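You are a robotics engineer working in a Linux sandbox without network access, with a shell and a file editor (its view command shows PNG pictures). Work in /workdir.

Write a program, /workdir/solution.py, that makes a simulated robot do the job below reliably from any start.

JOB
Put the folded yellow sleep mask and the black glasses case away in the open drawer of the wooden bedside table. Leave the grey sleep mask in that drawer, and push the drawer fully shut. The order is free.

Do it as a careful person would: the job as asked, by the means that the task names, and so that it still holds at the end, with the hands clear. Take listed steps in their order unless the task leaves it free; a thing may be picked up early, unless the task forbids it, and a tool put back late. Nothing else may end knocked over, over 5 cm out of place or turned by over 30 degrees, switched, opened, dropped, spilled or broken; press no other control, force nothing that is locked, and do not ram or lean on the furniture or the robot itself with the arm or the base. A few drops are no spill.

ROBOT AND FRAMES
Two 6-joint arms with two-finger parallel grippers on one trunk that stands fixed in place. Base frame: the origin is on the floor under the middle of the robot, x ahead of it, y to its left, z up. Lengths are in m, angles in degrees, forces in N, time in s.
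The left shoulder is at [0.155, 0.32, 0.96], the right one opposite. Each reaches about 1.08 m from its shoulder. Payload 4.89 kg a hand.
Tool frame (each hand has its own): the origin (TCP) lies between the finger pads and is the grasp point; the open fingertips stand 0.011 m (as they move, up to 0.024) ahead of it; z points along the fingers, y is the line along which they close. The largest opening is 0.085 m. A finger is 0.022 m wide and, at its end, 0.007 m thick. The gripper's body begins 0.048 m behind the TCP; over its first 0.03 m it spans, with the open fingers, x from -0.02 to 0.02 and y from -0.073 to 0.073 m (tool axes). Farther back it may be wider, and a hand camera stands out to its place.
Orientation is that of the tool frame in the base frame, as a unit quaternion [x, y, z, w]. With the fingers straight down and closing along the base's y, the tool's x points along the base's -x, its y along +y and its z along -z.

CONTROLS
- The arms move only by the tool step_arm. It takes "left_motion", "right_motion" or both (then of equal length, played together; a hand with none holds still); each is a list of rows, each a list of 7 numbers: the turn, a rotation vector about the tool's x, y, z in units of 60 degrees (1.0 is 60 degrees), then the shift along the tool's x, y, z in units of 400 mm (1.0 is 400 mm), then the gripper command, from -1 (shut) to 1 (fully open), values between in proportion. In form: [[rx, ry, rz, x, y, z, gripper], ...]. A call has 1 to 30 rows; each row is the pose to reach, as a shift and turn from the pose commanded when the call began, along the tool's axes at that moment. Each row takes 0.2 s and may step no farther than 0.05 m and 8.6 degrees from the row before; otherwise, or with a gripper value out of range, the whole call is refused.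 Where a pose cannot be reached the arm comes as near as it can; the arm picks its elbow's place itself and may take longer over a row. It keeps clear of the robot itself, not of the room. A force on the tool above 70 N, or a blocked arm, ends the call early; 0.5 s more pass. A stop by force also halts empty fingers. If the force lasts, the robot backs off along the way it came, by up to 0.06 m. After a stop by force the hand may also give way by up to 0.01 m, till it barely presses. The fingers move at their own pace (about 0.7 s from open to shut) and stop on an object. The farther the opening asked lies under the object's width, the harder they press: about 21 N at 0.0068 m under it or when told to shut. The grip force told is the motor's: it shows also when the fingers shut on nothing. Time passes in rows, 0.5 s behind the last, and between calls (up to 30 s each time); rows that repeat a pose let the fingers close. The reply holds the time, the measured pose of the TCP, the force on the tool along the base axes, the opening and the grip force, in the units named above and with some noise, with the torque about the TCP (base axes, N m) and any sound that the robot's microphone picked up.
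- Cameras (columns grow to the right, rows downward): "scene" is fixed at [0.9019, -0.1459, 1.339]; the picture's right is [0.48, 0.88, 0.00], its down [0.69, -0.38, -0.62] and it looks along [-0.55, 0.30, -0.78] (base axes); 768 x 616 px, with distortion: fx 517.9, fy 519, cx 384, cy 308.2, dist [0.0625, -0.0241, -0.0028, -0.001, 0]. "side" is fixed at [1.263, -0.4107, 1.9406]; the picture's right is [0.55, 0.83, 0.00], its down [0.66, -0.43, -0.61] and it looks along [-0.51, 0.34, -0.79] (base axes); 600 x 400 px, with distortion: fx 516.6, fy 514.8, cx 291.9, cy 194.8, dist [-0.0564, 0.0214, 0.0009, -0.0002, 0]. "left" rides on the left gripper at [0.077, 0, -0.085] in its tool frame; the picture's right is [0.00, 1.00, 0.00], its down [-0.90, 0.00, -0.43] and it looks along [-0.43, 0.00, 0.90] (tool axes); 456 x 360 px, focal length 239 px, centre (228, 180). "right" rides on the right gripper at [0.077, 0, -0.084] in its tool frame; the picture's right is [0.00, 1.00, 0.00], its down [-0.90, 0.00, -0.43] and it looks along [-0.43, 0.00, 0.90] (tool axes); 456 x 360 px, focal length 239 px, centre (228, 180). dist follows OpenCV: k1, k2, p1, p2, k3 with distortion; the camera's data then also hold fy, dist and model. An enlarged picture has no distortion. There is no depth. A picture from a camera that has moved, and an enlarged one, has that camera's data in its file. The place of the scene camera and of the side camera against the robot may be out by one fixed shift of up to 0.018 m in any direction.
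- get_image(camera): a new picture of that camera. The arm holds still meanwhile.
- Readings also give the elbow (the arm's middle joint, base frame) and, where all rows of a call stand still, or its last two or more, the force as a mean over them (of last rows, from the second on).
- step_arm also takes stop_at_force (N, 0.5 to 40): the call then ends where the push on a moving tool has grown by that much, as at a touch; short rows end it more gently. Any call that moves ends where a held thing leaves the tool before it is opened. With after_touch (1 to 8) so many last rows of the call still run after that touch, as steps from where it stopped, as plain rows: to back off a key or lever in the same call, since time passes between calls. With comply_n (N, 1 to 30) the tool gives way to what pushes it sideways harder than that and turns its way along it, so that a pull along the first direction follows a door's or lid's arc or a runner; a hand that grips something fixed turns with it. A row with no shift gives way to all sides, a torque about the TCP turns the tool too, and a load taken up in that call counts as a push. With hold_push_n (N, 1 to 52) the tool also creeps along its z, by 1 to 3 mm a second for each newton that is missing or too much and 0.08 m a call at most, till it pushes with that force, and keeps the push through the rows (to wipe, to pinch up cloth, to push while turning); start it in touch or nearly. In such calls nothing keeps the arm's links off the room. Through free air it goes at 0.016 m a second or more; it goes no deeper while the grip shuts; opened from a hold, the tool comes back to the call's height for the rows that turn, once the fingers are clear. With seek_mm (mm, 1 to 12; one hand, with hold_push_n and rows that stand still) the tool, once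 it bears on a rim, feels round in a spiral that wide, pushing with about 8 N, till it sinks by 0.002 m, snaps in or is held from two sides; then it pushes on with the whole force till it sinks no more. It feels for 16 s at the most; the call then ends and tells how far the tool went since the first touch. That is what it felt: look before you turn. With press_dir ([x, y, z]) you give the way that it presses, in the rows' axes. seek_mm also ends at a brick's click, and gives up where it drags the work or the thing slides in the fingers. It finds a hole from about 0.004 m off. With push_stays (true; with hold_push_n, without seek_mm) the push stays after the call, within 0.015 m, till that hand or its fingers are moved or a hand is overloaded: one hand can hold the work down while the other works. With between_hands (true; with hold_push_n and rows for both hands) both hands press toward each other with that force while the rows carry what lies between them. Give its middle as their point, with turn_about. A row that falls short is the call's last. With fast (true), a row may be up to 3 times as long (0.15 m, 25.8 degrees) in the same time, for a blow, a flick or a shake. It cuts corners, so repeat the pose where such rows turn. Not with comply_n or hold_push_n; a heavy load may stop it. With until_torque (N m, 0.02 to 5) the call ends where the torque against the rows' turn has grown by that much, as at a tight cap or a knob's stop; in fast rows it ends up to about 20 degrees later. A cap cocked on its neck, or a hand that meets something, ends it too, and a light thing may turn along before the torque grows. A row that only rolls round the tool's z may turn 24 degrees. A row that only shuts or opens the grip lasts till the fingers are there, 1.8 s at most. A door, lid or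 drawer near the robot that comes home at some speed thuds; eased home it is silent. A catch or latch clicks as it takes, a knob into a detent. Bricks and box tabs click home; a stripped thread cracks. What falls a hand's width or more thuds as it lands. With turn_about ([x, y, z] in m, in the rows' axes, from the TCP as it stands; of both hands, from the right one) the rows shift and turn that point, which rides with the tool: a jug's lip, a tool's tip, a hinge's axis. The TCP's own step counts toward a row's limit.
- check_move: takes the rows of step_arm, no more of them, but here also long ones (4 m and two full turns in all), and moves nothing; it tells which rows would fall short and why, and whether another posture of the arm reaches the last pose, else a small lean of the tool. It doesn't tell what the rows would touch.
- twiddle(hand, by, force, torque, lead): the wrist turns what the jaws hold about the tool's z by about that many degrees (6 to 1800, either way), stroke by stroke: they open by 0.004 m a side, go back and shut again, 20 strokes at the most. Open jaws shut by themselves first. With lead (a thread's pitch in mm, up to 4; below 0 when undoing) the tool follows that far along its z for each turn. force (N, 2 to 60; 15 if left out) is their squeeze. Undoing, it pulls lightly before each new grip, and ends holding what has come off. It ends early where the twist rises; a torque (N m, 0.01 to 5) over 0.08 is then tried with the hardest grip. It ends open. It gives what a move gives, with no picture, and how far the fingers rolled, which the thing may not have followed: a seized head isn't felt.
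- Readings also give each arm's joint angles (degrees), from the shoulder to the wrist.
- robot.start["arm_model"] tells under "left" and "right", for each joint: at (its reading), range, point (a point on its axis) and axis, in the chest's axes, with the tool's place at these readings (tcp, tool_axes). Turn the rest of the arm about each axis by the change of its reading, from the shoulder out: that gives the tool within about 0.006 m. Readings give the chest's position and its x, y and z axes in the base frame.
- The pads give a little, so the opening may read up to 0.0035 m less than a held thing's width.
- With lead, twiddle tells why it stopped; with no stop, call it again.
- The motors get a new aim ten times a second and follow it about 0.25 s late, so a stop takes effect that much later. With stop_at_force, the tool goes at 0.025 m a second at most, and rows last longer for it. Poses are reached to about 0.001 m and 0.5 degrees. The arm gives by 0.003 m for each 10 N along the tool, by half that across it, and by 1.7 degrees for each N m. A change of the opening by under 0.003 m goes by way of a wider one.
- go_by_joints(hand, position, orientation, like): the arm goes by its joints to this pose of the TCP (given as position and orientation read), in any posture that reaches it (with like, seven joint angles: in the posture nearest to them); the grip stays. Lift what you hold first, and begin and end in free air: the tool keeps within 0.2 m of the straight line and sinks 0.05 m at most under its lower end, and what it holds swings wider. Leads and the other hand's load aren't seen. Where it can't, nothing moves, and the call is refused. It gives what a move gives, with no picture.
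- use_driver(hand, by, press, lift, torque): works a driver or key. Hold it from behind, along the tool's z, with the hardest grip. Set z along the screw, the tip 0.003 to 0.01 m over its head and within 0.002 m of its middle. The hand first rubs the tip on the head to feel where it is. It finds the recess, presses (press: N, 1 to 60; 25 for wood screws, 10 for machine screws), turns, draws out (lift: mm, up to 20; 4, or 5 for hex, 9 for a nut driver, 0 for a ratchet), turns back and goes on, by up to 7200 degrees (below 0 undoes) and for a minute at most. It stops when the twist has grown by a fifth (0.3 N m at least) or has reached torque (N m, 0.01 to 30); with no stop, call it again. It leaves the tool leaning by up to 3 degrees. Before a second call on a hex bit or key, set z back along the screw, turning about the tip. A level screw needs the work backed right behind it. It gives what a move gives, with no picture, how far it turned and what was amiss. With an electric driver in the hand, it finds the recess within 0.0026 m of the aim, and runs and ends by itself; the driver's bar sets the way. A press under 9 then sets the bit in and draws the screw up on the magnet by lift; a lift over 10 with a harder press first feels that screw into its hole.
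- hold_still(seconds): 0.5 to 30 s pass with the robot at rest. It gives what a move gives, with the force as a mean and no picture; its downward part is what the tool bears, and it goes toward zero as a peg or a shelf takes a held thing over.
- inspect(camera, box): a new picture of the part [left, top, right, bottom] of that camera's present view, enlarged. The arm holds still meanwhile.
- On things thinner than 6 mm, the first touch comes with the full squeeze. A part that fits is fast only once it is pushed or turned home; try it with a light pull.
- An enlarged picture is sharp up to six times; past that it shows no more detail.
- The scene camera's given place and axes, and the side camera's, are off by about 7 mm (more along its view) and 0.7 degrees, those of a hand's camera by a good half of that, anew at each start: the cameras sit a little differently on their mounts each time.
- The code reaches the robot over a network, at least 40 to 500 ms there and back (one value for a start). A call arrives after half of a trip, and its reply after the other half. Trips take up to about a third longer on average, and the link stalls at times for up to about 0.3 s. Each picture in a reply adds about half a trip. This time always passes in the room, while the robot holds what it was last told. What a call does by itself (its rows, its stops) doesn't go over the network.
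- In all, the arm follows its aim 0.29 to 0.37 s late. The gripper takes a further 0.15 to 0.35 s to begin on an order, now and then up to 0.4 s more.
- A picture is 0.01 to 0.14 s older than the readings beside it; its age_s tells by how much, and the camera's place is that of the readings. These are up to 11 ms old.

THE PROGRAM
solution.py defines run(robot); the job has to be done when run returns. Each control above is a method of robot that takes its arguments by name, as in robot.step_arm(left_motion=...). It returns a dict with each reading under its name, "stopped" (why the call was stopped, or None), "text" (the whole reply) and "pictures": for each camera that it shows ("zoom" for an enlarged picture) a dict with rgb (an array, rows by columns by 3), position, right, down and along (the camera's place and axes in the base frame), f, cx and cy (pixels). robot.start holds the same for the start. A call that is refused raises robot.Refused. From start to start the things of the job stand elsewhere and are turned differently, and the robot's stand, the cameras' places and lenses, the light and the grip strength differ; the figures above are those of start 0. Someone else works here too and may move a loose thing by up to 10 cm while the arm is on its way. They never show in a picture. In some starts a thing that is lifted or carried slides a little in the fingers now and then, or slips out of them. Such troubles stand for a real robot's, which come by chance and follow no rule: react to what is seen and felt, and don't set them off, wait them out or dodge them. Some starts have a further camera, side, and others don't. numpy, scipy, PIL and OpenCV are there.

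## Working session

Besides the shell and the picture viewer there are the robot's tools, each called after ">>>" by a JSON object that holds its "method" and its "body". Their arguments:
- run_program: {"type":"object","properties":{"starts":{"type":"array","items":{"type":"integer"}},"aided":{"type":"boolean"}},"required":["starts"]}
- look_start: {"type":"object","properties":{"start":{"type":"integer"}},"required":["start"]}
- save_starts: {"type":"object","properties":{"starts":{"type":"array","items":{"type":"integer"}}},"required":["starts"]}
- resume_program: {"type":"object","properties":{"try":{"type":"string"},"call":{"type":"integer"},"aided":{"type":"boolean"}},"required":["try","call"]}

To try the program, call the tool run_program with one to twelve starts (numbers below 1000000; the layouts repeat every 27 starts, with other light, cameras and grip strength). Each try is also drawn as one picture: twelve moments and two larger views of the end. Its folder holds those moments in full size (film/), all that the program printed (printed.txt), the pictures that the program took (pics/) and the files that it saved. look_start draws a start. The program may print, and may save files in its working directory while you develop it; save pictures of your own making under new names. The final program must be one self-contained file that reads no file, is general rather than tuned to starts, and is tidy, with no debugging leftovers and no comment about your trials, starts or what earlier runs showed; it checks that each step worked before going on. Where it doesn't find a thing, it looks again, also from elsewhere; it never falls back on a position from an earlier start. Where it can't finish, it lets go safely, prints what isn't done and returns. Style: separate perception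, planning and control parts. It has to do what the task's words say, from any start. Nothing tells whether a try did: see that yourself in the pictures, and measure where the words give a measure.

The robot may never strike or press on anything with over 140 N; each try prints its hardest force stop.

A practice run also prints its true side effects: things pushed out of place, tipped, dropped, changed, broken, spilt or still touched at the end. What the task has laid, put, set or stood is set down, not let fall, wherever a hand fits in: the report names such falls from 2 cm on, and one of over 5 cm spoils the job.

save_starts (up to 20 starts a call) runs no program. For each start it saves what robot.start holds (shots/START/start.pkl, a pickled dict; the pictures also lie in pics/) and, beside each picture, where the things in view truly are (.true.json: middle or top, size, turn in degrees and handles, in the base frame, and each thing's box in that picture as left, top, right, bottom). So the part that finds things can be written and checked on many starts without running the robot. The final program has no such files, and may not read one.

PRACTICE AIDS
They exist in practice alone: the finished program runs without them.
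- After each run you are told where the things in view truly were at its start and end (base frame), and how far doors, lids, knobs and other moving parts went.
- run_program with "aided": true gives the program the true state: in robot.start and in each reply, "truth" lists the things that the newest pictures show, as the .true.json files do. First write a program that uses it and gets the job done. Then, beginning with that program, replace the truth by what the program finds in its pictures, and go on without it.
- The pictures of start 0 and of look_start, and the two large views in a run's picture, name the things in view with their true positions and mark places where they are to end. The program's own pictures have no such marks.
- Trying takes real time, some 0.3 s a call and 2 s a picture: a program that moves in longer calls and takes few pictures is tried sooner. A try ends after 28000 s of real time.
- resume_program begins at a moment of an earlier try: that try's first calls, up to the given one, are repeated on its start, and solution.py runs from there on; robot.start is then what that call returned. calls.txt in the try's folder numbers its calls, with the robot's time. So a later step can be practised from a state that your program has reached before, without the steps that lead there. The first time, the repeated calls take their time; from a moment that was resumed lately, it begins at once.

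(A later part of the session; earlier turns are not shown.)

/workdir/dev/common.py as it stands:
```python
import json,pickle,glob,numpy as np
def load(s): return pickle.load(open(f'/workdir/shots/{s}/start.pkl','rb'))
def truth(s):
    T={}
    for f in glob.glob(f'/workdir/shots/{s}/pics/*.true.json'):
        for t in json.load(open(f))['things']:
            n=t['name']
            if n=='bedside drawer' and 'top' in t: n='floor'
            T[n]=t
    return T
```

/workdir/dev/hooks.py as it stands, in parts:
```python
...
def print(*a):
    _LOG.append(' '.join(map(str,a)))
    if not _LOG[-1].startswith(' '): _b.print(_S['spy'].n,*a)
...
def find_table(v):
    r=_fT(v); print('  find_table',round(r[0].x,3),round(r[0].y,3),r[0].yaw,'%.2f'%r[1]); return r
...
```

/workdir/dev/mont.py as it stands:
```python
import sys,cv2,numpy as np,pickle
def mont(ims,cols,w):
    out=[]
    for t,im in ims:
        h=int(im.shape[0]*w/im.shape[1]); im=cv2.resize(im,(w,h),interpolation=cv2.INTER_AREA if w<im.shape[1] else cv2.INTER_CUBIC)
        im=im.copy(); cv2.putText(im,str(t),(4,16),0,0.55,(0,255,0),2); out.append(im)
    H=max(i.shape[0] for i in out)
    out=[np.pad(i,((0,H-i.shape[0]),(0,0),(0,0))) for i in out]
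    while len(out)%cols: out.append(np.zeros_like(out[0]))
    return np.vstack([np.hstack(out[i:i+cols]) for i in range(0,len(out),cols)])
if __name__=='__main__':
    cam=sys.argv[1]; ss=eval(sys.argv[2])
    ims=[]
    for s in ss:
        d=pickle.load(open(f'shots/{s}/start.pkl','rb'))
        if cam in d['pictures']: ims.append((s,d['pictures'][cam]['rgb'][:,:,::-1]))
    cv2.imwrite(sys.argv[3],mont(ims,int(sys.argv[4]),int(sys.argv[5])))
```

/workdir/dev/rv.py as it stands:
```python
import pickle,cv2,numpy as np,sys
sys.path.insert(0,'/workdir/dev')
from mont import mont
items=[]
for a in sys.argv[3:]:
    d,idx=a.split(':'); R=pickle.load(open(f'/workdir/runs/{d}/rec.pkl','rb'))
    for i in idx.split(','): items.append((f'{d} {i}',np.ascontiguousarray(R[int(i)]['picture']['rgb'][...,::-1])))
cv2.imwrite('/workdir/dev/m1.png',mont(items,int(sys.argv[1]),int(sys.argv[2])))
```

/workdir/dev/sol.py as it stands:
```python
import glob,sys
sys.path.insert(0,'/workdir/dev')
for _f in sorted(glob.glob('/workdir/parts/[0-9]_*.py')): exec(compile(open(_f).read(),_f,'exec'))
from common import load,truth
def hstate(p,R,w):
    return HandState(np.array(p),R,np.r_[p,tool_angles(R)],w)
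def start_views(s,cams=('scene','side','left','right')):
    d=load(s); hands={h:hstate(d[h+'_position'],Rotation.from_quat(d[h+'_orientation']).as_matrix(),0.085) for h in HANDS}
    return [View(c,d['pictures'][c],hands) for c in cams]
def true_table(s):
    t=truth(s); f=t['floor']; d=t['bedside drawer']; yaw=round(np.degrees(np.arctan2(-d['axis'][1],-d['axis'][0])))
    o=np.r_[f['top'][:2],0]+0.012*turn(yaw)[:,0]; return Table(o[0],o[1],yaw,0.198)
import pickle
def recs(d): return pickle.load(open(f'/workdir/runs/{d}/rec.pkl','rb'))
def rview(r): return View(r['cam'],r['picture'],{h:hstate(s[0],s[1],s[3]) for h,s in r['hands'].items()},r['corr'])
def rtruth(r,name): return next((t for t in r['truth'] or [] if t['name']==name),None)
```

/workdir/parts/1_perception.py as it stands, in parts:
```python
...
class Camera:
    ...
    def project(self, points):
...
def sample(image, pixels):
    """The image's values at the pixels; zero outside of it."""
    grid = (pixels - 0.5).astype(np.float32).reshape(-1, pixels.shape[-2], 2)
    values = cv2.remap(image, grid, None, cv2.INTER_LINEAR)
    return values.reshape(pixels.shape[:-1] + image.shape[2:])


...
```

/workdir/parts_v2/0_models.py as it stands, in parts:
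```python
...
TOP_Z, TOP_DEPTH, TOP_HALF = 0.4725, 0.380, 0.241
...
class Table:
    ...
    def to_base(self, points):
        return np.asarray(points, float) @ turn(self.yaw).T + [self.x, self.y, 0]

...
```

>>> {"method": "run_program", "body": {"starts": [21,6,0,1,3,7,8,9], "aided": true}}

```text
start 21: the program ran to its end; ended at 309 s after 99 calls; force stops 0; side effects: none; picture: runs/021_start21/film.png
truly, at the start (base frame, m): yellow sleep mask middle [0.438, -0.877, 0.498]; bedside drawer top [0.769, -0.504, 0.307], turned -90.0 degrees; glasses case middle [0.949, -0.482, 0.493], turned 49.0 degrees; bedside drawer middle [0.744, -0.504, 0.338], slid to 0.198 (shut 0.0, open 0.27)
truly, at the end (base frame, m): yellow sleep mask middle [0.971, -0.518, 0.315]; glasses case middle [0.901, -0.59, 0.327], turned -53.0 degrees; bedside drawer middle [0.942, -0.504, 0.338], slid to 0.0 (shut 0.0, open 0.27); grey sleep mask middle [0.876, -0.429, 0.315]
truly, parts that move: bedside drawer slides from 0 (shut) to 270 (open) mm: 198 at the start, -0 to 258.5 on the way, 0 at the end
sounds []
99 cpu 79 s

start 6: the program ran to its end; ended at 321 s after 105 calls; force stops 0; side effects: none; picture: runs/021_start6/film.png
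truly, at the start (base frame, m): yellow sleep mask middle [0.338, -0.277, 0.498]; bedside drawer top [0.67, 0.096, 0.307], turned -90.0 degrees; glasses case middle [0.882, -0.01, 0.493], turned -123.0 degrees; bedside drawer middle [0.644, 0.096, 0.338], slid to 0.198 (shut 0.0, open 0.27)
truly, at the end (base frame, m): yellow sleep mask middle [0.88, 0.087, 0.315]; glasses case middle [0.798, 0.014, 0.327], turned 127.0 degrees; bedside drawer middle [0.842, 0.096, 0.338], slid to 0.0 (shut 0.0, open 0.27); grey sleep mask middle [0.776, 0.171, 0.315]
truly, parts that move: bedside drawer slides from 0 (shut) to 270 (open) mm: 198 at the start, -0 to 261.2 on the way, 0 at the end
sounds []
105 cpu 103 s

start 0: the program ran to its end; ended at 394 s after 127 calls; force stops 0; side effects: none; picture: runs/021_start0/film.png
truly, at the start (base frame, m): yellow sleep mask middle [0.506, -0.169, 0.498]; bedside drawer top [0.476, 0.329, 0.307], turned -45.0 degrees; glasses case middle [0.521, 0.631, 0.493], turned -123.0 degrees; bedside drawer middle [0.458, 0.311, 0.338], slid to 0.198 (shut 0.0, open 0.27)
truly, at the end (base frame, m): yellow sleep mask middle [0.639, 0.462, 0.315]; glasses case middle [0.633, 0.359, 0.327], turned 7.0 degrees; bedside drawer middle [0.598, 0.451, 0.338], slid to 0.0 (shut 0.0, open 0.27); grey sleep mask middle [0.499, 0.458, 0.315]
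truly, parts that move: bedside drawer slides from 0 (shut) to 270 (open) mm: 198 at the start, -0 to 260.4 on the way, 0 at the end
46 Setback: the glasses case met something on its way into the drawer.
sounds []
127 cpu 118 s

start 1: the program ran to its end; ended at 300 s after 88 calls; force stops 0; side effects: none; picture: runs/021_start1/film.png
truly, at the start (base frame, m): yellow sleep mask middle [0.506, -0.24, 0.498]; bedside drawer top [0.476, 0.258, 0.307], turned -45.0 degrees; glasses case middle [0.69, 0.259, 0.493], turned -161.0 degrees; bedside drawer middle [0.458, 0.24, 0.338], slid to 0.198 (shut 0.0, open 0.27)
truly, at the end (base frame, m): yellow sleep mask middle [0.639, 0.397, 0.315]; glasses case middle [0.625, 0.29, 0.327], turned 8.0 degrees; bedside drawer middle [0.598, 0.38, 0.338], slid to 0.0 (shut 0.0, open 0.27); grey sleep mask middle [0.499, 0.387, 0.315]
truly, parts that move: bedside drawer slides from 0 (shut) to 270 (open) mm: 198 at the start, -0 to 260.7 on the way, 0 at the end
sounds []
88 cpu 91 s

start 3: the program ran to its end; ended at 279 s after 88 calls; force stops 0; side effects: none; picture: runs/021_start3/film.png
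truly, at the start (base frame, m): yellow sleep mask middle [0.506, -0.169, 0.498]; bedside drawer top [0.476, 0.329, 0.307], turned -45.0 degrees; glasses case middle [0.691, 0.504, 0.493], turned 121.0 degrees; bedside drawer middle [0.458, 0.311, 0.338], slid to 0.198 (shut 0.0, open 0.27); grey sleep mask middle [0.359, 0.318, 0.315]
truly, at the end (base frame, m): yellow sleep mask middle [0.637, 0.461, 0.315]; glasses case middle [0.638, 0.36, 0.327], turned 3.0 degrees; bedside drawer middle [0.598, 0.451, 0.338], slid to 0.0 (shut 0.0, open 0.27); grey sleep mask middle [0.499, 0.458, 0.315]
truly, parts that move: bedside drawer slides from 0 (shut) to 270 (open) mm: 198 at the start, -0 to 259.6 on the way, 0 at the end
sounds []
88 cpu 82 s

start 7: the program ran to its end; ended at 314 s after 88 calls; force stops 0; side effects: none; picture: runs/021_start7/film.png
truly, at the start (base frame, m): yellow sleep mask middle [0.506, -0.169, 0.498]; bedside drawer top [0.476, 0.329, 0.307], turned -45.0 degrees; glasses case middle [0.516, 0.611, 0.493], turned -12.0 degrees; bedside drawer middle [0.458, 0.311, 0.338], slid to 0.198 (shut 0.0, open 0.27)
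truly, at the end (base frame, m): yellow sleep mask middle [0.628, 0.474, 0.315]; glasses case middle [0.624, 0.372, 0.327], turned -9.0 degrees; bedside drawer middle [0.598, 0.451, 0.338], slid to 0.0 (shut 0.0, open 0.27); grey sleep mask middle [0.499, 0.458, 0.315]
truly, parts that move: bedside drawer slides from 0 (shut) to 270 (open) mm: 198 at the start, -0 to 260.6 on the way, 0 at the end
sounds []
88 cpu 88 s

start 8: the program ran to its end; ended at 314 s after 94 calls; force stops 0; side effects: none; picture: runs/021_start8/film.png
truly, at the start (base frame, m): yellow sleep mask middle [0.506, -0.24, 0.498]; bedside drawer top [0.476, 0.258, 0.307], turned -45.0 degrees; glasses case middle [0.559, 0.472, 0.493], turned 71.0 degrees; bedside drawer middle [0.458, 0.24, 0.338], slid to 0.198 (shut 0.0, open 0.27)
truly, at the end (base frame, m): yellow sleep mask middle [0.635, 0.395, 0.315]; glasses case middle [0.624, 0.287, 0.327], turned 170.0 degrees; bedside drawer middle [0.598, 0.38, 0.338], slid to -0.0 (shut 0.0, open 0.27); grey sleep mask middle [0.499, 0.387, 0.315]
truly, parts that move: bedside drawer slides from 0 (shut) to 270 (open) mm: 198 at the start, -0 to 261.2 on the way, -0 at the end
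sounds []
94 cpu 91 s

start 9: the program ran to its end; ended at 298 s after 93 calls; force stops 0; side effects: none; picture: runs/021_start9/film.png
truly, at the start (base frame, m): yellow sleep mask middle [0.576, -0.24, 0.498]; bedside drawer top [0.547, 0.258, 0.307], turned -45.0 degrees; glasses case middle [0.831, 0.389, 0.493], turned -179.0 degrees; bedside drawer middle [0.529, 0.24, 0.338], slid to 0.198 (shut 0.0, open 0.27)
truly, at the end (base frame, m): yellow sleep mask middle [0.701, 0.402, 0.315]; glasses case middle [0.703, 0.296, 0.327], turned 8.0 degrees; bedside drawer middle [0.669, 0.38, 0.338], slid to 0.0 (shut 0.0, open 0.27); grey sleep mask middle [0.57, 0.387, 0.315]
truly, parts that move: bedside drawer slides from 0 (shut) to 270 (open) mm: 198 at the start, -0 to 259.4 on the way, 0 at the end
sounds []
93 cpu 96 s
```

```bash
cd /workdir && for d in runs/021_*; do echo $d; grep -E "in hand" $d/log.txt | tr '\n' ' ' | sed 's/  in hand//g'; echo; done; grep -v "find" runs/021_start0/log.txt | sed -n 14,50p | cut -c1-170
```

```text
runs/021_start0
 16 ([1.1, -4.9, 7.4], np.float64(-1.1), 1)  17 ([1.0, -4.2, 8.5], np.float64(-1.1), 3)  27 ([1.5, -4.1, 6.7], np.float64(-2.9), 14)  28 ([2.5, -4.4, 6.9], np.float64(-1.8), 12)  29 ([2.3, -5.3, 6.6], np.float64(-1.3), 11)  38 ([-17.2, 0.8, 10.9], False, None)  39 ([-16.0, 0.6, 9.3], False, None)  40 ([-15.3, 0.5, 9.1], False, None) 
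runs/021_start1
 14 ([1.5, -4.8, 6.9], np.float64(-1.3), 1)  15 ([1.5, -4.2, 6.6], np.float64(-1.4), 1)  16 ([1.5, -4.7, 6.3], np.float64(-0.9), 1)  25 ([-19.4, -0.3, 9.7], False, None)  26 ([-18.0, 0.2, 10.3], False, None)  27 ([-17.8, 1.3, 8.7], False, None) 
runs/021_start21
 20 ([0.8, 4.5, 6.7], np.float64(1.0), 1)  21 ([0.4, 4.3, 7.0], np.float64(0.7), 1)  22 ([0.8, 5.1, 6.6], np.float64(0.3), 1)  31 ([-14.0, 1.7, 10.2], False, None)  32 ([-12.1, 0.7, 8.3], False, None)  33 ([-12.3, 1.6, 8.3], False, None) 
runs/021_start3
 14 ([-0.2, 3.9, 9.5], np.float64(-0.4), 0)  15 ([0.5, 4.1, 9.5], np.float64(-0.3), 1)  16 ([0.2, 4.2, 9.3], np.float64(-0.3), 0)  25 ([-16.3, 0.2, 11.4], False, None)  26 ([-15.8, 1.3, 10.6], False, None)  27 ([-15.5, 1.1, 10.1], False, None) 
runs/021_start6
 23 ([2.0, -4.7, 7.2], np.float64(0.5), 1)  24 ([1.3, -4.6, 7.2], np.float64(0.4), 1)  25 ([1.6, -4.3, 6.9], np.float64(0.7), 1)  34 ([-16.8, -0.3, 10.3], False, None)  35 ([-15.6, 1.1, 9.9], False, None)  36 ([-15.7, 0.9, 8.8], False, None) 
runs/021_start7
 14 ([2.4, 5.6, 5.9], np.float64(0.5), 5)  15 ([2.8, 4.5, 5.8], np.float64(0.1), 5)  16 ([2.5, 5.7, 5.7], np.float64(0.1), 5)  25 ([-17.9, 0.1, 10.6], False, None)  26 ([-15.4, 0.7, 9.7], False, None)  27 ([-15.5, 0.9, 8.7], False, None) 
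runs/021_start8
 16 ([3.0, -5.0, 7.1], np.float64(-1.3), 0)  17 ([2.5, -4.0, 7.9], np.float64(-1.1), 1)  18 ([2.3, -4.4, 7.1], np.float64(-1.1), 1)  27 ([-10.7, 0.9, 10.4], False, None)  28 ([-9.8, 0.0, 9.9], False, None)  29 ([-9.6, 0.7, 9.0], False, None) 
runs/021_start9
 16 ([5.0, -4.5, 6.5], np.float64(-0.8), 1)  17 ([4.4, -4.2, 7.5], np.float64(-1.1), 4)  18 ([4.5, -4.2, 7.1], np.float64(-0.9), 4)  27 ([-17.7, -1.1, 10.3], False, None)  28 ([-17.0, 1.1, 9.8], False, None)  29 ([-16.4, 1.7, 8.6], False, None) 
  measure_table 5 ([0.5354, 0.2906, 44.6903, 0.2609], [4.9, -2.4, -1.8, 0.3, 1.4, -0.1], ('err', [-2.6, 68.7]))
   [23] 77.1 r n=17  T=[-0.3569, -0.2414, 0.7867] w=0.0851 F=[0.5, 0.0, -1.0]  
   [24] 81.2 r n=17  T=[-0.6185, -0.4816, 0.8785] w=0.0851 F=[0.0, -0.5, 0.1]  
   [25] 86.4 l n=22  T=[-0.0173, 0.0001, 0.6655] w=0.0851 F=[-0.3, 0.5, 0.6]  
  measure_table 10 None
  measure_table 10 None
   [27] 94.9 l n=6  T=[-0.0261, -0.0597, 0.6215] w=0.0851 F=[0.3, -0.8, 0.4]  
  measure_table 11 None
  measure_table 11 None
   [29] 103.0 l n=8  T=[-0.0307, 0.0601, 0.6895] w=0.0851 F=[-0.6, 0.3, -0.4]  
  measure_table 12 ([0.5197, 0.2994, 45.1307, 0.259], [1.8, 0.2, 3.9, -0.1, 0.8, 1.3], ('err', [0.9, 52.0]))
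   [31] 117.7 l n=13  T=[0.2205, 0.225, 0.5879] w=0.0851 F=[-0.1, 0.8, 0.1]  
  measure_case [0.2373, 0.2337, 0.4725, 12.6213, 0.0]
  loop 1.0
   [33] 120.4 l n=5  T=[0.2368, 0.2368, 0.5404] w=0.0851 F=[-0.9, -0.1, 0.3]  
  measure_case [0.2371, 0.234, 0.4725, 12.7204, 0.0]
  loop 1.0
   [35] 122.6 l n=3  T=[0.236, 0.2387, 0.5383] w=0.0851 F=[0.0, -0.4, 0.3]  
   [36] 126.5 l n=16 {'stop': 4} T=[0.2358, 0.2402, 0.4988] w=0.0851 F=[0.0, -0.3, 0.1]  
  measure_case [0.2377, 0.2345, 0.4725, 14.9237, 0.0]
  loop 1.0
   [38] 130.9 l n=10  T=[0.2356, 0.2402, 0.4996] w=0.0697 F=[-0.1, -0.4, 2.5]  
   [39] 132.5 l n=4  T=[0.2356, 0.2402, 0.4996] w=0.0697 F=[-0.3, -0.1, 2.1]  
   [40] 134.6 l n=7  T=[0.2351, 0.2402, 0.5444] w=0.0697 F=[-0.4, -0.8, -1.3]  
  in hand 16 ([1.1, -4.9, 7.4], np.float64(-1.1), 1)
   [42] 140.3 l n=19  T=[0.0355, 0.0682, 0.546] w=0.0697 F=[0.0, -0.4, -0.9]  
   [43] 144.7 l n=18  T=[-0.1343, -0.0758, 0.5455] w=0.0695 F=[0.4, 0.7, -1.2]  
  in hand 17 ([1.0, -4.2, 8.5], np.float64(-1.1), 3)
   [45] 149.9 l n=22 {'stop': 4} T=[-0.1313, -0.074, 0.4375] w=0.0695 F=[0.0, 1.0, -1.5]  
   [46] 153.3 l n=21 {'stop': 4} T=[-0.1318, -0.0739, 0.3819] w=0.0695 F=[-0.2, 1.6, 0.2] stopped in row 14 (left hand): touch; the commande 
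Setback: the glasses case met something on its way into the drawer.
   [47] 156.6 l n=13 {'stop': 12} T=[-0.1319, -0.0747, 0.444] w=0.0700 F=[0.8, -0.1, -1.8]  
   [48] 159.7 l n=12 {'stop': 12} T=[-0.1314, -0.0744, 0.4926] w=0.0700 F=[-0.5, -0.8, -1.0]  
   [49] 161.4 l n=5  T=[-0.1321, -0.0753, 0.5792] w=0.0692 F=[0.8, 0.3, -2.1]  
   [50] 166.6 l n=19  T=[0.0701, 0.0981, 0.5633] w=0.0682 F=[-0.3, 0.4, -1.7]  
   [51] 171.0 l n=18  T=[0.2356, 0.241, 0.5503] w=0.0682 F=[-0.4, 0.2, -0.9]  
   [52] 172.5 l n=10 {'stop': 4} T=[0.2371, 0.2416, 0.5378] w=0.0681 F=[0.0, -0.2, -1.4] stopped in row 5 (left hand): touch; the commanded 
```

```bash
cd /workdir && grep -E "measure_table|find_table" runs/021_start0/log.txt | cut -c1-170; for d in runs/021_*; do echo $d; grep -E "measure_table|find_table" $d/log.txt | sed -E 's/.*err., (.*)\)\)/\1/' | tr '\n' ' '; echo; done; python3 dev/rv.py 3 600 021_start0:0,4,5,10,11,12
```

```text
  find_table 0.539 0.269 45 0.97
  measure_table 4 ([0.5366, 0.2892, 44.7531, 0.1993], [5.0, -3.1, -1.2, 0.1, 1.3, -0.5], ('err', [-1.7, 70.9]))
  measure_table 5 ([0.5354, 0.2906, 44.6903, 0.2609], [4.9, -2.4, -1.8, 0.3, 1.4, -0.1], ('err', [-2.6, 68.7]))
  measure_table 10 None
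  find_table 0.309 0.199 45 0.28
  measure_table 10 None
  measure_table 11 None
  find_table 0.439 0.289 45 0.22
  measure_table 11 None
  measure_table 12 ([0.5197, 0.2994, 45.1307, 0.259], [1.8, 0.2, 3.9, -0.1, 0.8, 1.3], ('err', [0.9, 52.0]))
  measure_table 18 ([0.4839, 0.3351, 45.078, 0.2585], [1.7, 0.1, 3.6, -0.8, 0.7, 1.2], ('err', [0.3, 1.4]))
  measure_table 30 ([0.4858, 0.337, 45.0798, 0.2586], [2.8, 1.3, 2.8, -0.7, 0.4, 0.5], ('err', [-2.2, 1.3]))
  measure_table 41 ([0.4838, 0.3361, 45.0886, 0.2589], [2.0, 0.0, 3.5, -1.0, 0.9, 1.0], ('err', [0.0, 0.6]))
runs/021_start0
  find_table 0.539 0.269 45 0.97 [-1.7, 70.9] [-2.6, 68.7]   measure_table 10 None   find_table 0.309 0.199 45 0.28   measure_table 10 None   measure_table 11 None   find_table 0.439 0.289 45 0.22   measure_table 11 None [0.9, 52.0] [0.3, 1.4] [-2.2, 1.3] [0.0, 0.6] 
runs/021_start1
  find_table 0.479 0.269 45 1.20 [-0.4, -0.1] [-0.1, -0.1] [1.6, 1.3] [-2.4, 0.2] [1.5, 1.3] 
runs/021_start21
  find_table 0.77 -0.5 0 1.19 [-0.4, 3.5] [1.4, 4.0] [-0.1, 3.1] [-0.2, 3.3] 
runs/021_start3
  find_table 0.479 0.339 45 1.53 [0.4, -1.2] [1.1, -1.3] [0.6, 0.9] [0.9, 0.9] [0.6, 1.1] 
runs/021_start6
  find_table 0.67 0.09 0 1.39 [0.2, 2.0]   measure_table 5 None   find_table 0.711 0.09 6 0.28   measure_table 5 None   measure_table 6 None   find_table 0.874 -0.077 75 0.20   measure_table 6 None [-2.0, 1.6] [-3.2, 0.7] [-3.4, 0.7] [-3.5, 0.4] 
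runs/021_start7
  find_table 0.489 0.329 45 1.31 [1.3, 1.3] [1.4, 2.6] [-0.6, 0.5] [-0.5, 0.6] [-0.8, 0.4] 
runs/021_start8
  find_table 0.489 0.259 45 1.35 [-2.9, 1.8] [-3.6, 1.0] [-4.9, -0.9] [-4.4, 3.7] [-5.0, -1.4] 
runs/021_start9
  find_table 0.559 0.259 45 1.00 [-0.8, -0.3] [-0.7, -1.4] [-1.1, 0.3] [-0.2, 0.1] [-1.0, 0.2] 
```

View /workdir/dev/m1.png

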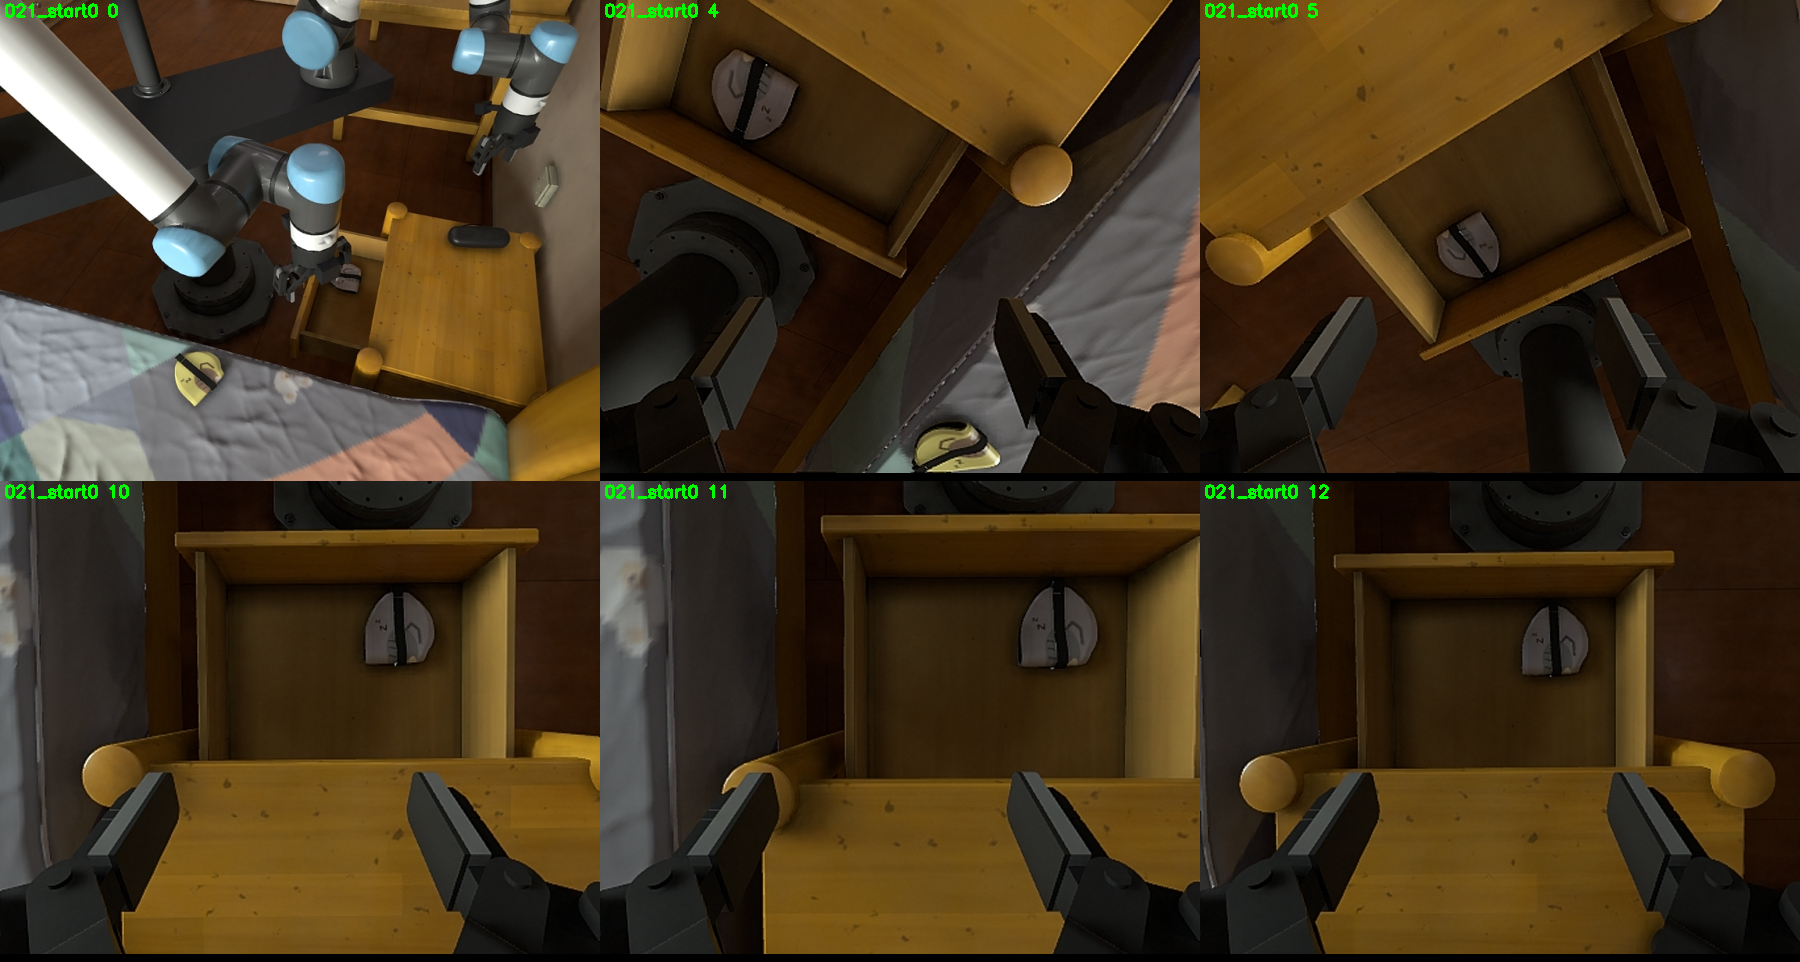

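```bash
cd /workdir && cat > dev/t_c2.py <<'E'
from sol import *
R=recs('021_start0'); vs=[rview(r) for r in R[:4]]; T=true_table(0)
print([r['cam'] for r in R[:4]],T.x,T.y)
for sub in ([0],[1],[2],[3],[0,1,2,3]):
    t,sc=find_table([vs[i] for i in sub]); print(sub,round(t.x,3),round(t.y,3),t.yaw,round(sc,2))
t,sc=find_table(start_views(0)); print('start',round(t.x,3),round(t.y,3),t.yaw,round(sc,2))
ims=[]
xs,ys=np.arange(0.1,1.1,0.0025),np.arange(-0.2,0.9,0.0025)
for v in vs:
    px=v.camera.project(np.stack(np.meshgrid(xs,ys,[TOP_Z],indexing='ij'),-1)[:,:,0])
    im=np.uint8(sample(v.rgb,px)*(0.4+0.6*sample(v.free,px))[...,None])[...,::-1].copy()
    c=T.to_base([[0,-TOP_HALF,0],[0,TOP_HALF,0],[TOP_DEPTH,TOP_HALF,0],[TOP_DEPTH,-TOP_HALF,0]])
    cv2.polylines(im,[np.int32(np.c_[(c[:,1]+.2)/.0025,(c[:,0]-.1)/.0025])],True,(0,255,0)); ims.append(im)
cv2.imwrite('dev/m1.png',np.hstack(ims))
E
python3 dev/t_c2.py
```

```text
['scene', 'right', 'left', 'side'] 0.4844852813742386 0.3374852813742386
[0] 0.489 0.309 45 0.28
[1] 0.533 0.276 48 0.29
[2] 0.479 0.349 45 0.42
[3] 0.499 0.309 45 0.31
[0, 1, 2, 3] 0.539 0.269 45 0.97
start 0.539 0.269 45 0.97
```

View /workdir/dev/m1.png

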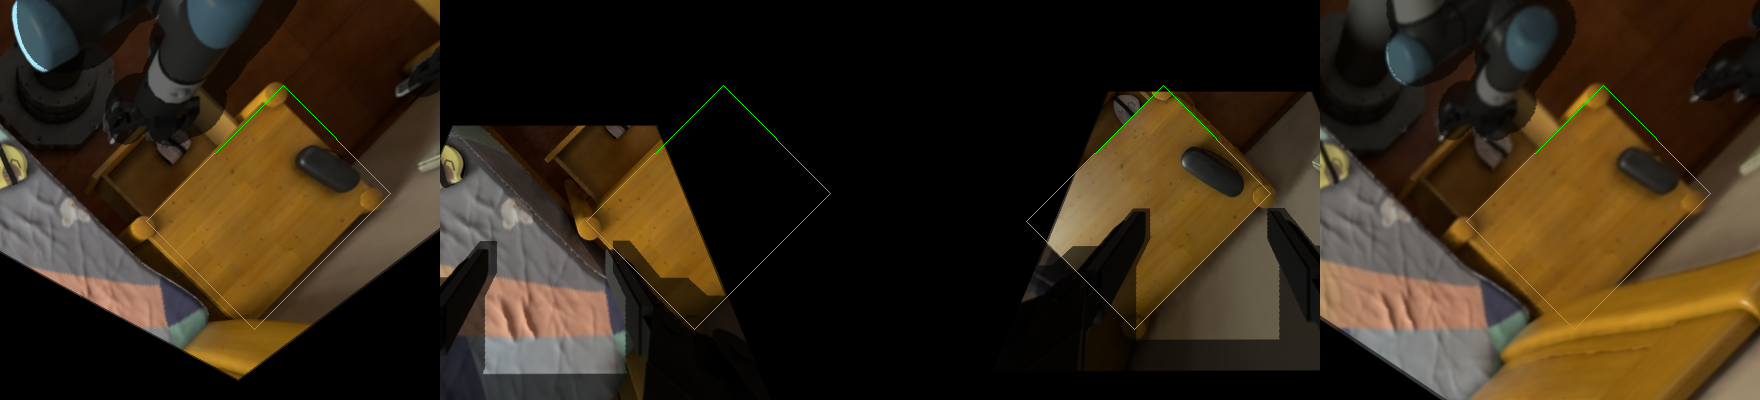

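```bash
cd /workdir; ls; wc -l parts/*.py; cat parts/0_models.py
```

```text
__pycache__
dev
parts
parts_v1
parts_v2
pics
runs
shots
solution.py
start0
  195 parts/0_models.py
  439 parts/1_perception.py
  264 parts/2_planning.py
  415 parts/3_control.py
 1313 total
"""Put the yellow sleep mask and the glasses case into the bedside drawer and push it shut.

Lengths are in metres, angles in degrees.  The table frame (u, v, z) has its origin on the floor
under the middle of the top's front edge; u points into the table and v to its left.  The pose of
a hand is (x, y, z, yaw, cant, lean) in the base frame, see tool_axes().  A box is (low corner,
high corner) written as six numbers.
"""
from collections import namedtuple
from itertools import product

import cv2
import numpy as np
from scipy.optimize import least_squares, minimize
from scipy.spatial.transform import Rotation

# ======================================================================================
# Shapes of the furniture, the things and the robot
# ======================================================================================

TOP_Z, TOP_DEPTH, TOP_HALF = 0.4725, 0.380, 0.241
POST_Z = 0.485
PANEL_U, PANEL_THICK, PANEL_HALF, PANEL_Z = 0.0115, 0.016, 0.200, 0.413     # the drawer's front
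SIDE_INNER, SIDE_OUTER, SIDE_Z = 0.172, 0.183, 0.405                        # its side walls
DRAWER_Z, DRAWER_DEPTH = 0.307, 0.315                                       # its floor
BED_Z, BED_EDGE = 0.490, -0.29

LOW_ROOM = np.array([[-0.02, -0.265, 0, 0.40, 0.265, POST_Z],               # table
                     [-2.0, -2.0, 0, 0.42, BED_EDGE, BED_Z]])               # bed
TALL_ROOM = np.array([[0.415, -2.0, 0, 1.0, 2.0, 2.5],                      # wall
                      [0.385, 0.27, 0.5, 1.0, 0.45, 0.72],                  # wall socket
                      [0.30, -2.0, 0, 1.0, -0.28, 1.2],                     # headboard
                      [-0.6, 0.82, 0, 1.0, 2.0, 1.2]])                      # desk
TRUNK = np.array([[-0.15, -0.56, 0.73, 0.16, 0.56, 0.81],                   # in the base frame
                  [-0.09, -0.09, 0, 0.09, 0.09, 0.75],
                  [-0.15, -0.04, 0, 0.04, 0.04, 1.6]])

HANDS = ("left", "right")
ARM_BASE = {"left": np.array([0.06, 0.42, 0.96]), "right": np.array([0.06, -0.42, 0.96])}
ARM_SIDE = {"left": -1, "right": 1}
UPPER_ARM, FOREARM, WRIST_ASIDE, WRIST_LINK, WRIST_TO_TCP = 0.425, 0.392, 0.134, 0.100, 0.242
FULL_OPEN = 0.085

Thing = namedtuple("Thing", "name outline footprint height")
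# Where a thing lies: z is the height of its support, and the middle of its width is `aside` to the
# left of its origin.
Spot = namedtuple("Spot", "u v z yaw aside", defaults=[0.0])


def rounded_rectangle(length, width, radius):
    angles = np.radians(np.arange(7.5, 360, 15))
    around = np.c_[np.cos(angles), np.sin(angles)]
    return np.sign(around) * [length / 2 - radius, width / 2 - radius] + radius * around


# A folded mask is measured from the point on its strap where it is pinched, x toward its tip.
MASK_OUTLINE = np.array([[-0.035, -0.042], [-0.035, 0.042], [-0.015, 0.048], [0.010, 0.050],
                         [0.035, 0.040], [0.055, 0.025], [0.071, 0.0], [0.055, -0.025],
                         [0.035, -0.040], [0.010, -0.048], [-0.015, -0.047]])
STRAP_WIDTH = 0.014
CASE_WIDTH = 0.064
CASE_OUTLINE = rounded_rectangle(0.159, CASE_WIDTH, 0.027)
# A stiff wrist loop stands out from one side of the case; its footprint allows for either side.
CASE_LOOP = np.array([[x, 0.0415 - 3.6 * x * x] for x in np.linspace(-0.03, 0.03, 15)])
CASE_FOOTPRINT = np.vstack([CASE_OUTLINE, CASE_LOOP, -CASE_LOOP])
CASE = Thing("glasses case", CASE_OUTLINE, CASE_FOOTPRINT, 0.040)
YELLOW_MASK = Thing("yellow sleep mask", MASK_OUTLINE, MASK_OUTLINE, 0.018)
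GREY_MASK = Thing("grey sleep mask", MASK_OUTLINE, MASK_OUTLINE, 0.018)


def turn(yaw):
    """Rotation about the vertical."""
    c, s = np.cos(np.radians(yaw)), np.sin(np.radians(yaw))
    return np.array([[c, -s, 0], [s, c, 0], [0, 0, 1]])


def wrap(angle, period=360):
    return (angle + period / 2) % period - period / 2


def tool_axes(angles):
    """Axes (columns) of a hand for the angles (yaw, cant, lean).

    It points down with its camera side toward the heading `yaw`; `cant` tips the fingers to the
    left of that heading and `lean` tips them away from the camera side.
    """
    return Rotation.from_euler("ZXY", angles, degrees=True).as_matrix() * [1, -1, -1]


def tool_angles(axes):
    return Rotation.from_matrix(axes * [1, -1, -1]).as_euler("ZXY", degrees=True)


def fingertip(opening):
    """How far the fingertips stand ahead of the TCP."""
    return np.sqrt(0.0575 ** 2 - (opening / 2 - 0.0055) ** 2) - 0.033


def finger_boxes(opening):
    """Fingers and knuckles in the tool frame."""
    tip, y = fingertip(opening), opening / 2
    knuckle = np.interp(opening, [0, 0.03, 0.068, FULL_OPEN], [0.064, 0.067, 0.070, 0.076])
    one = np.array([[-0.011, y, tip - 0.04, 0.011, y + 0.012, tip],
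                    [-0.019, y, -0.06, 0.019, y + 0.018, tip - 0.036],
                    [-0.015, 0.03, -0.095, 0.015, knuckle, tip - 0.04]])
    return np.vstack([one, one * [1, -1, 1, 1, -1, 1]])


def box_points(boxes, levels=2):
    """Points on the four edges of each box that run along z."""
    return np.array([list(product(b[0::3], b[1::3], np.linspace(b[2], b[5], levels)))
                     for b in np.asarray(boxes)])


def hand_points(opening):
    """Points on the outside of a hand, in the tool frame."""
    body = [[-0.039, -0.039, -0.2, 0.039, 0.039, -0.10],
            [-0.056, -0.018, -0.122, -0.035, 0.018, -0.083],
            [0.066, -0.013, -0.116, 0.100, 0.013, -0.083]]
    return box_points(np.vstack([finger_boxes(opening), body]), 6).reshape(-1, 3)


class Table:
    """The bedside table's place in the base frame and how far its drawer stands open."""

    def __init__(self, x, y, yaw, slide):
        self.x, self.y, self.yaw, self.slide = x, y, yaw, slide
        self.front = PANEL_U + PANEL_THICK - slide      # u of the inside of the drawer's front

    def to_base(self, points):
        return np.asarray(points, float) @ turn(self.yaw).T + [self.x, self.y, 0]

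    def from_base(self, points):
        return (np.asarray(points, float) - [self.x, self.y, 0]) @ turn(self.yaw)

    def pose(self, u, v, z, yaw, cant=0.0, lean=0.0):
        """The hand pose(s) in the base frame for values given in the table frame."""
        pose = np.stack(np.broadcast_arrays(u, v, z, yaw + self.yaw, cant, lean), -1).astype(float)
        pose[..., :3] = self.to_base(pose[..., :3])
        return pose

    def boxes(self):
        """The solid parts, in the table frame."""
        back = self.front + DRAWER_DEPTH
        parts = [[0, -TOP_HALF, 0.454, TOP_DEPTH, TOP_HALF, TOP_Z],
                 [0.012, -0.22, 0.42, TOP_DEPTH, 0.22, 0.454],
                 [self.front - PANEL_THICK, -PANEL_HALF, 0.29, self.front, PANEL_HALF, PANEL_Z],
                 [self.front, SIDE_INNER, 0.3, back, SIDE_OUTER, SIDE_Z],
                 [self.front, -SIDE_OUTER, 0.3, back, -SIDE_INNER, SIDE_Z]]
        parts += [[u - 0.027, v - 0.027, 0, u + 0.027, v + 0.027, POST_Z]
                  for u, v in product((0.01, 0.37), (-0.236, 0.236))]
        return np.array(parts)


Posture = namedtuple("Posture", "centres radii roll heading slack")
HAND_SPHERES = np.array([[0, 0, -0.175, 0.044], [0, 0, -0.125, 0.044],     # centre and radius
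                         [0.083, 0, -0.099, 0.022], [-0.04, 0, -0.1, 0.025],
                         [0, 0.05, -0.06, 0.03], [0, -0.05, -0.06, 0.03],
                         [0, 0.045, -0.01, 0.018], [0, -0.045, -0.01, 0.018]])


def arm_posture(hand, poses):
    """The elbow-up posture for each pose.

    Returns the centres and radii of spheres that cover the arm (the hand's come last), the roll
    of the last joint, and the slack that is left to the limits of reach and joints.
    """
    poses = np.atleast_2d(poses)
    tcp, axes = poses[:, :3], tool_axes(poses[:, 3:])
    along, base, side, up = axes[..., 2], ARM_BASE[hand], ARM_SIDE[hand], np.array([0, 0, 1.0])
    wrist = tcp - WRIST_TO_TCP * along
    out = wrist - base
    radius = np.maximum(np.hypot(out[:, 0], out[:, 1]), WRIST_ASIDE)
    heading = np.arctan2(out[:, 1], out[:, 0]) - side * np.arcsin(WRIST_ASIDE / radius)
    radial = np.c_[np.cos(heading), np.sin(heading), 0 * heading]
    link = np.cross(along, np.cross(up, radial))
    link /= np.linalg.norm(link, axis=1, keepdims=True)
    aside = side * np.cross(up, radial)
    end = wrist - WRIST_LINK * link - WRIST_ASIDE * aside       # of the forearm
    span = np.linalg.norm(end - base, axis=1)
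    cosine = (UPPER_ARM ** 2 + span ** 2 - FOREARM ** 2) / (2 * UPPER_ARM * span)
    outward = ((end - base) * radial).sum(1)
    lift = np.arctan2(outward, end[:, 2] - base[2]) - np.arccos(np.clip(cosine, -1, 1))
    elbow = base + UPPER_ARM * (np.sin(lift)[:, None] * radial + np.cos(lift)[:, None] * up)
    roll = np.degrees(np.arctan2((link * axes[..., 1]).sum(1), -(link * axes[..., 0]).sum(1)))
    slack = np.min([UPPER_ARM + FOREARM - 0.004 - span, outward - 0.14,
                    (170 - abs(roll)) * 0.002, (106 - np.degrees(lift)) * 0.002], axis=0)
    limbs = [(base + 0.138 * aside, elbow + 0.138 * aside, 0.06, 7), (elbow, end, 0.05, 8),
             (end - 0.02 * aside, end + WRIST_ASIDE * aside, 0.043, 4),
             (wrist - 0.115 * link, wrist, 0.043, 3),
             (wrist - 0.015 * along, wrist + 0.02 * along, 0.042, 2)]
    centres = [a + (b - a) * t for a, b, _, n in limbs for t in np.linspace(0, 1, n)]
    centres += [tcp + axes @ sphere[:3] for sphere in HAND_SPHERES]
    radii = [r for _, _, r, n in limbs for _ in range(n)] + list(HAND_SPHERES[:, 3])
    return Posture(np.stack(centres, 1), np.array(radii), roll, np.degrees(heading), slack)
```

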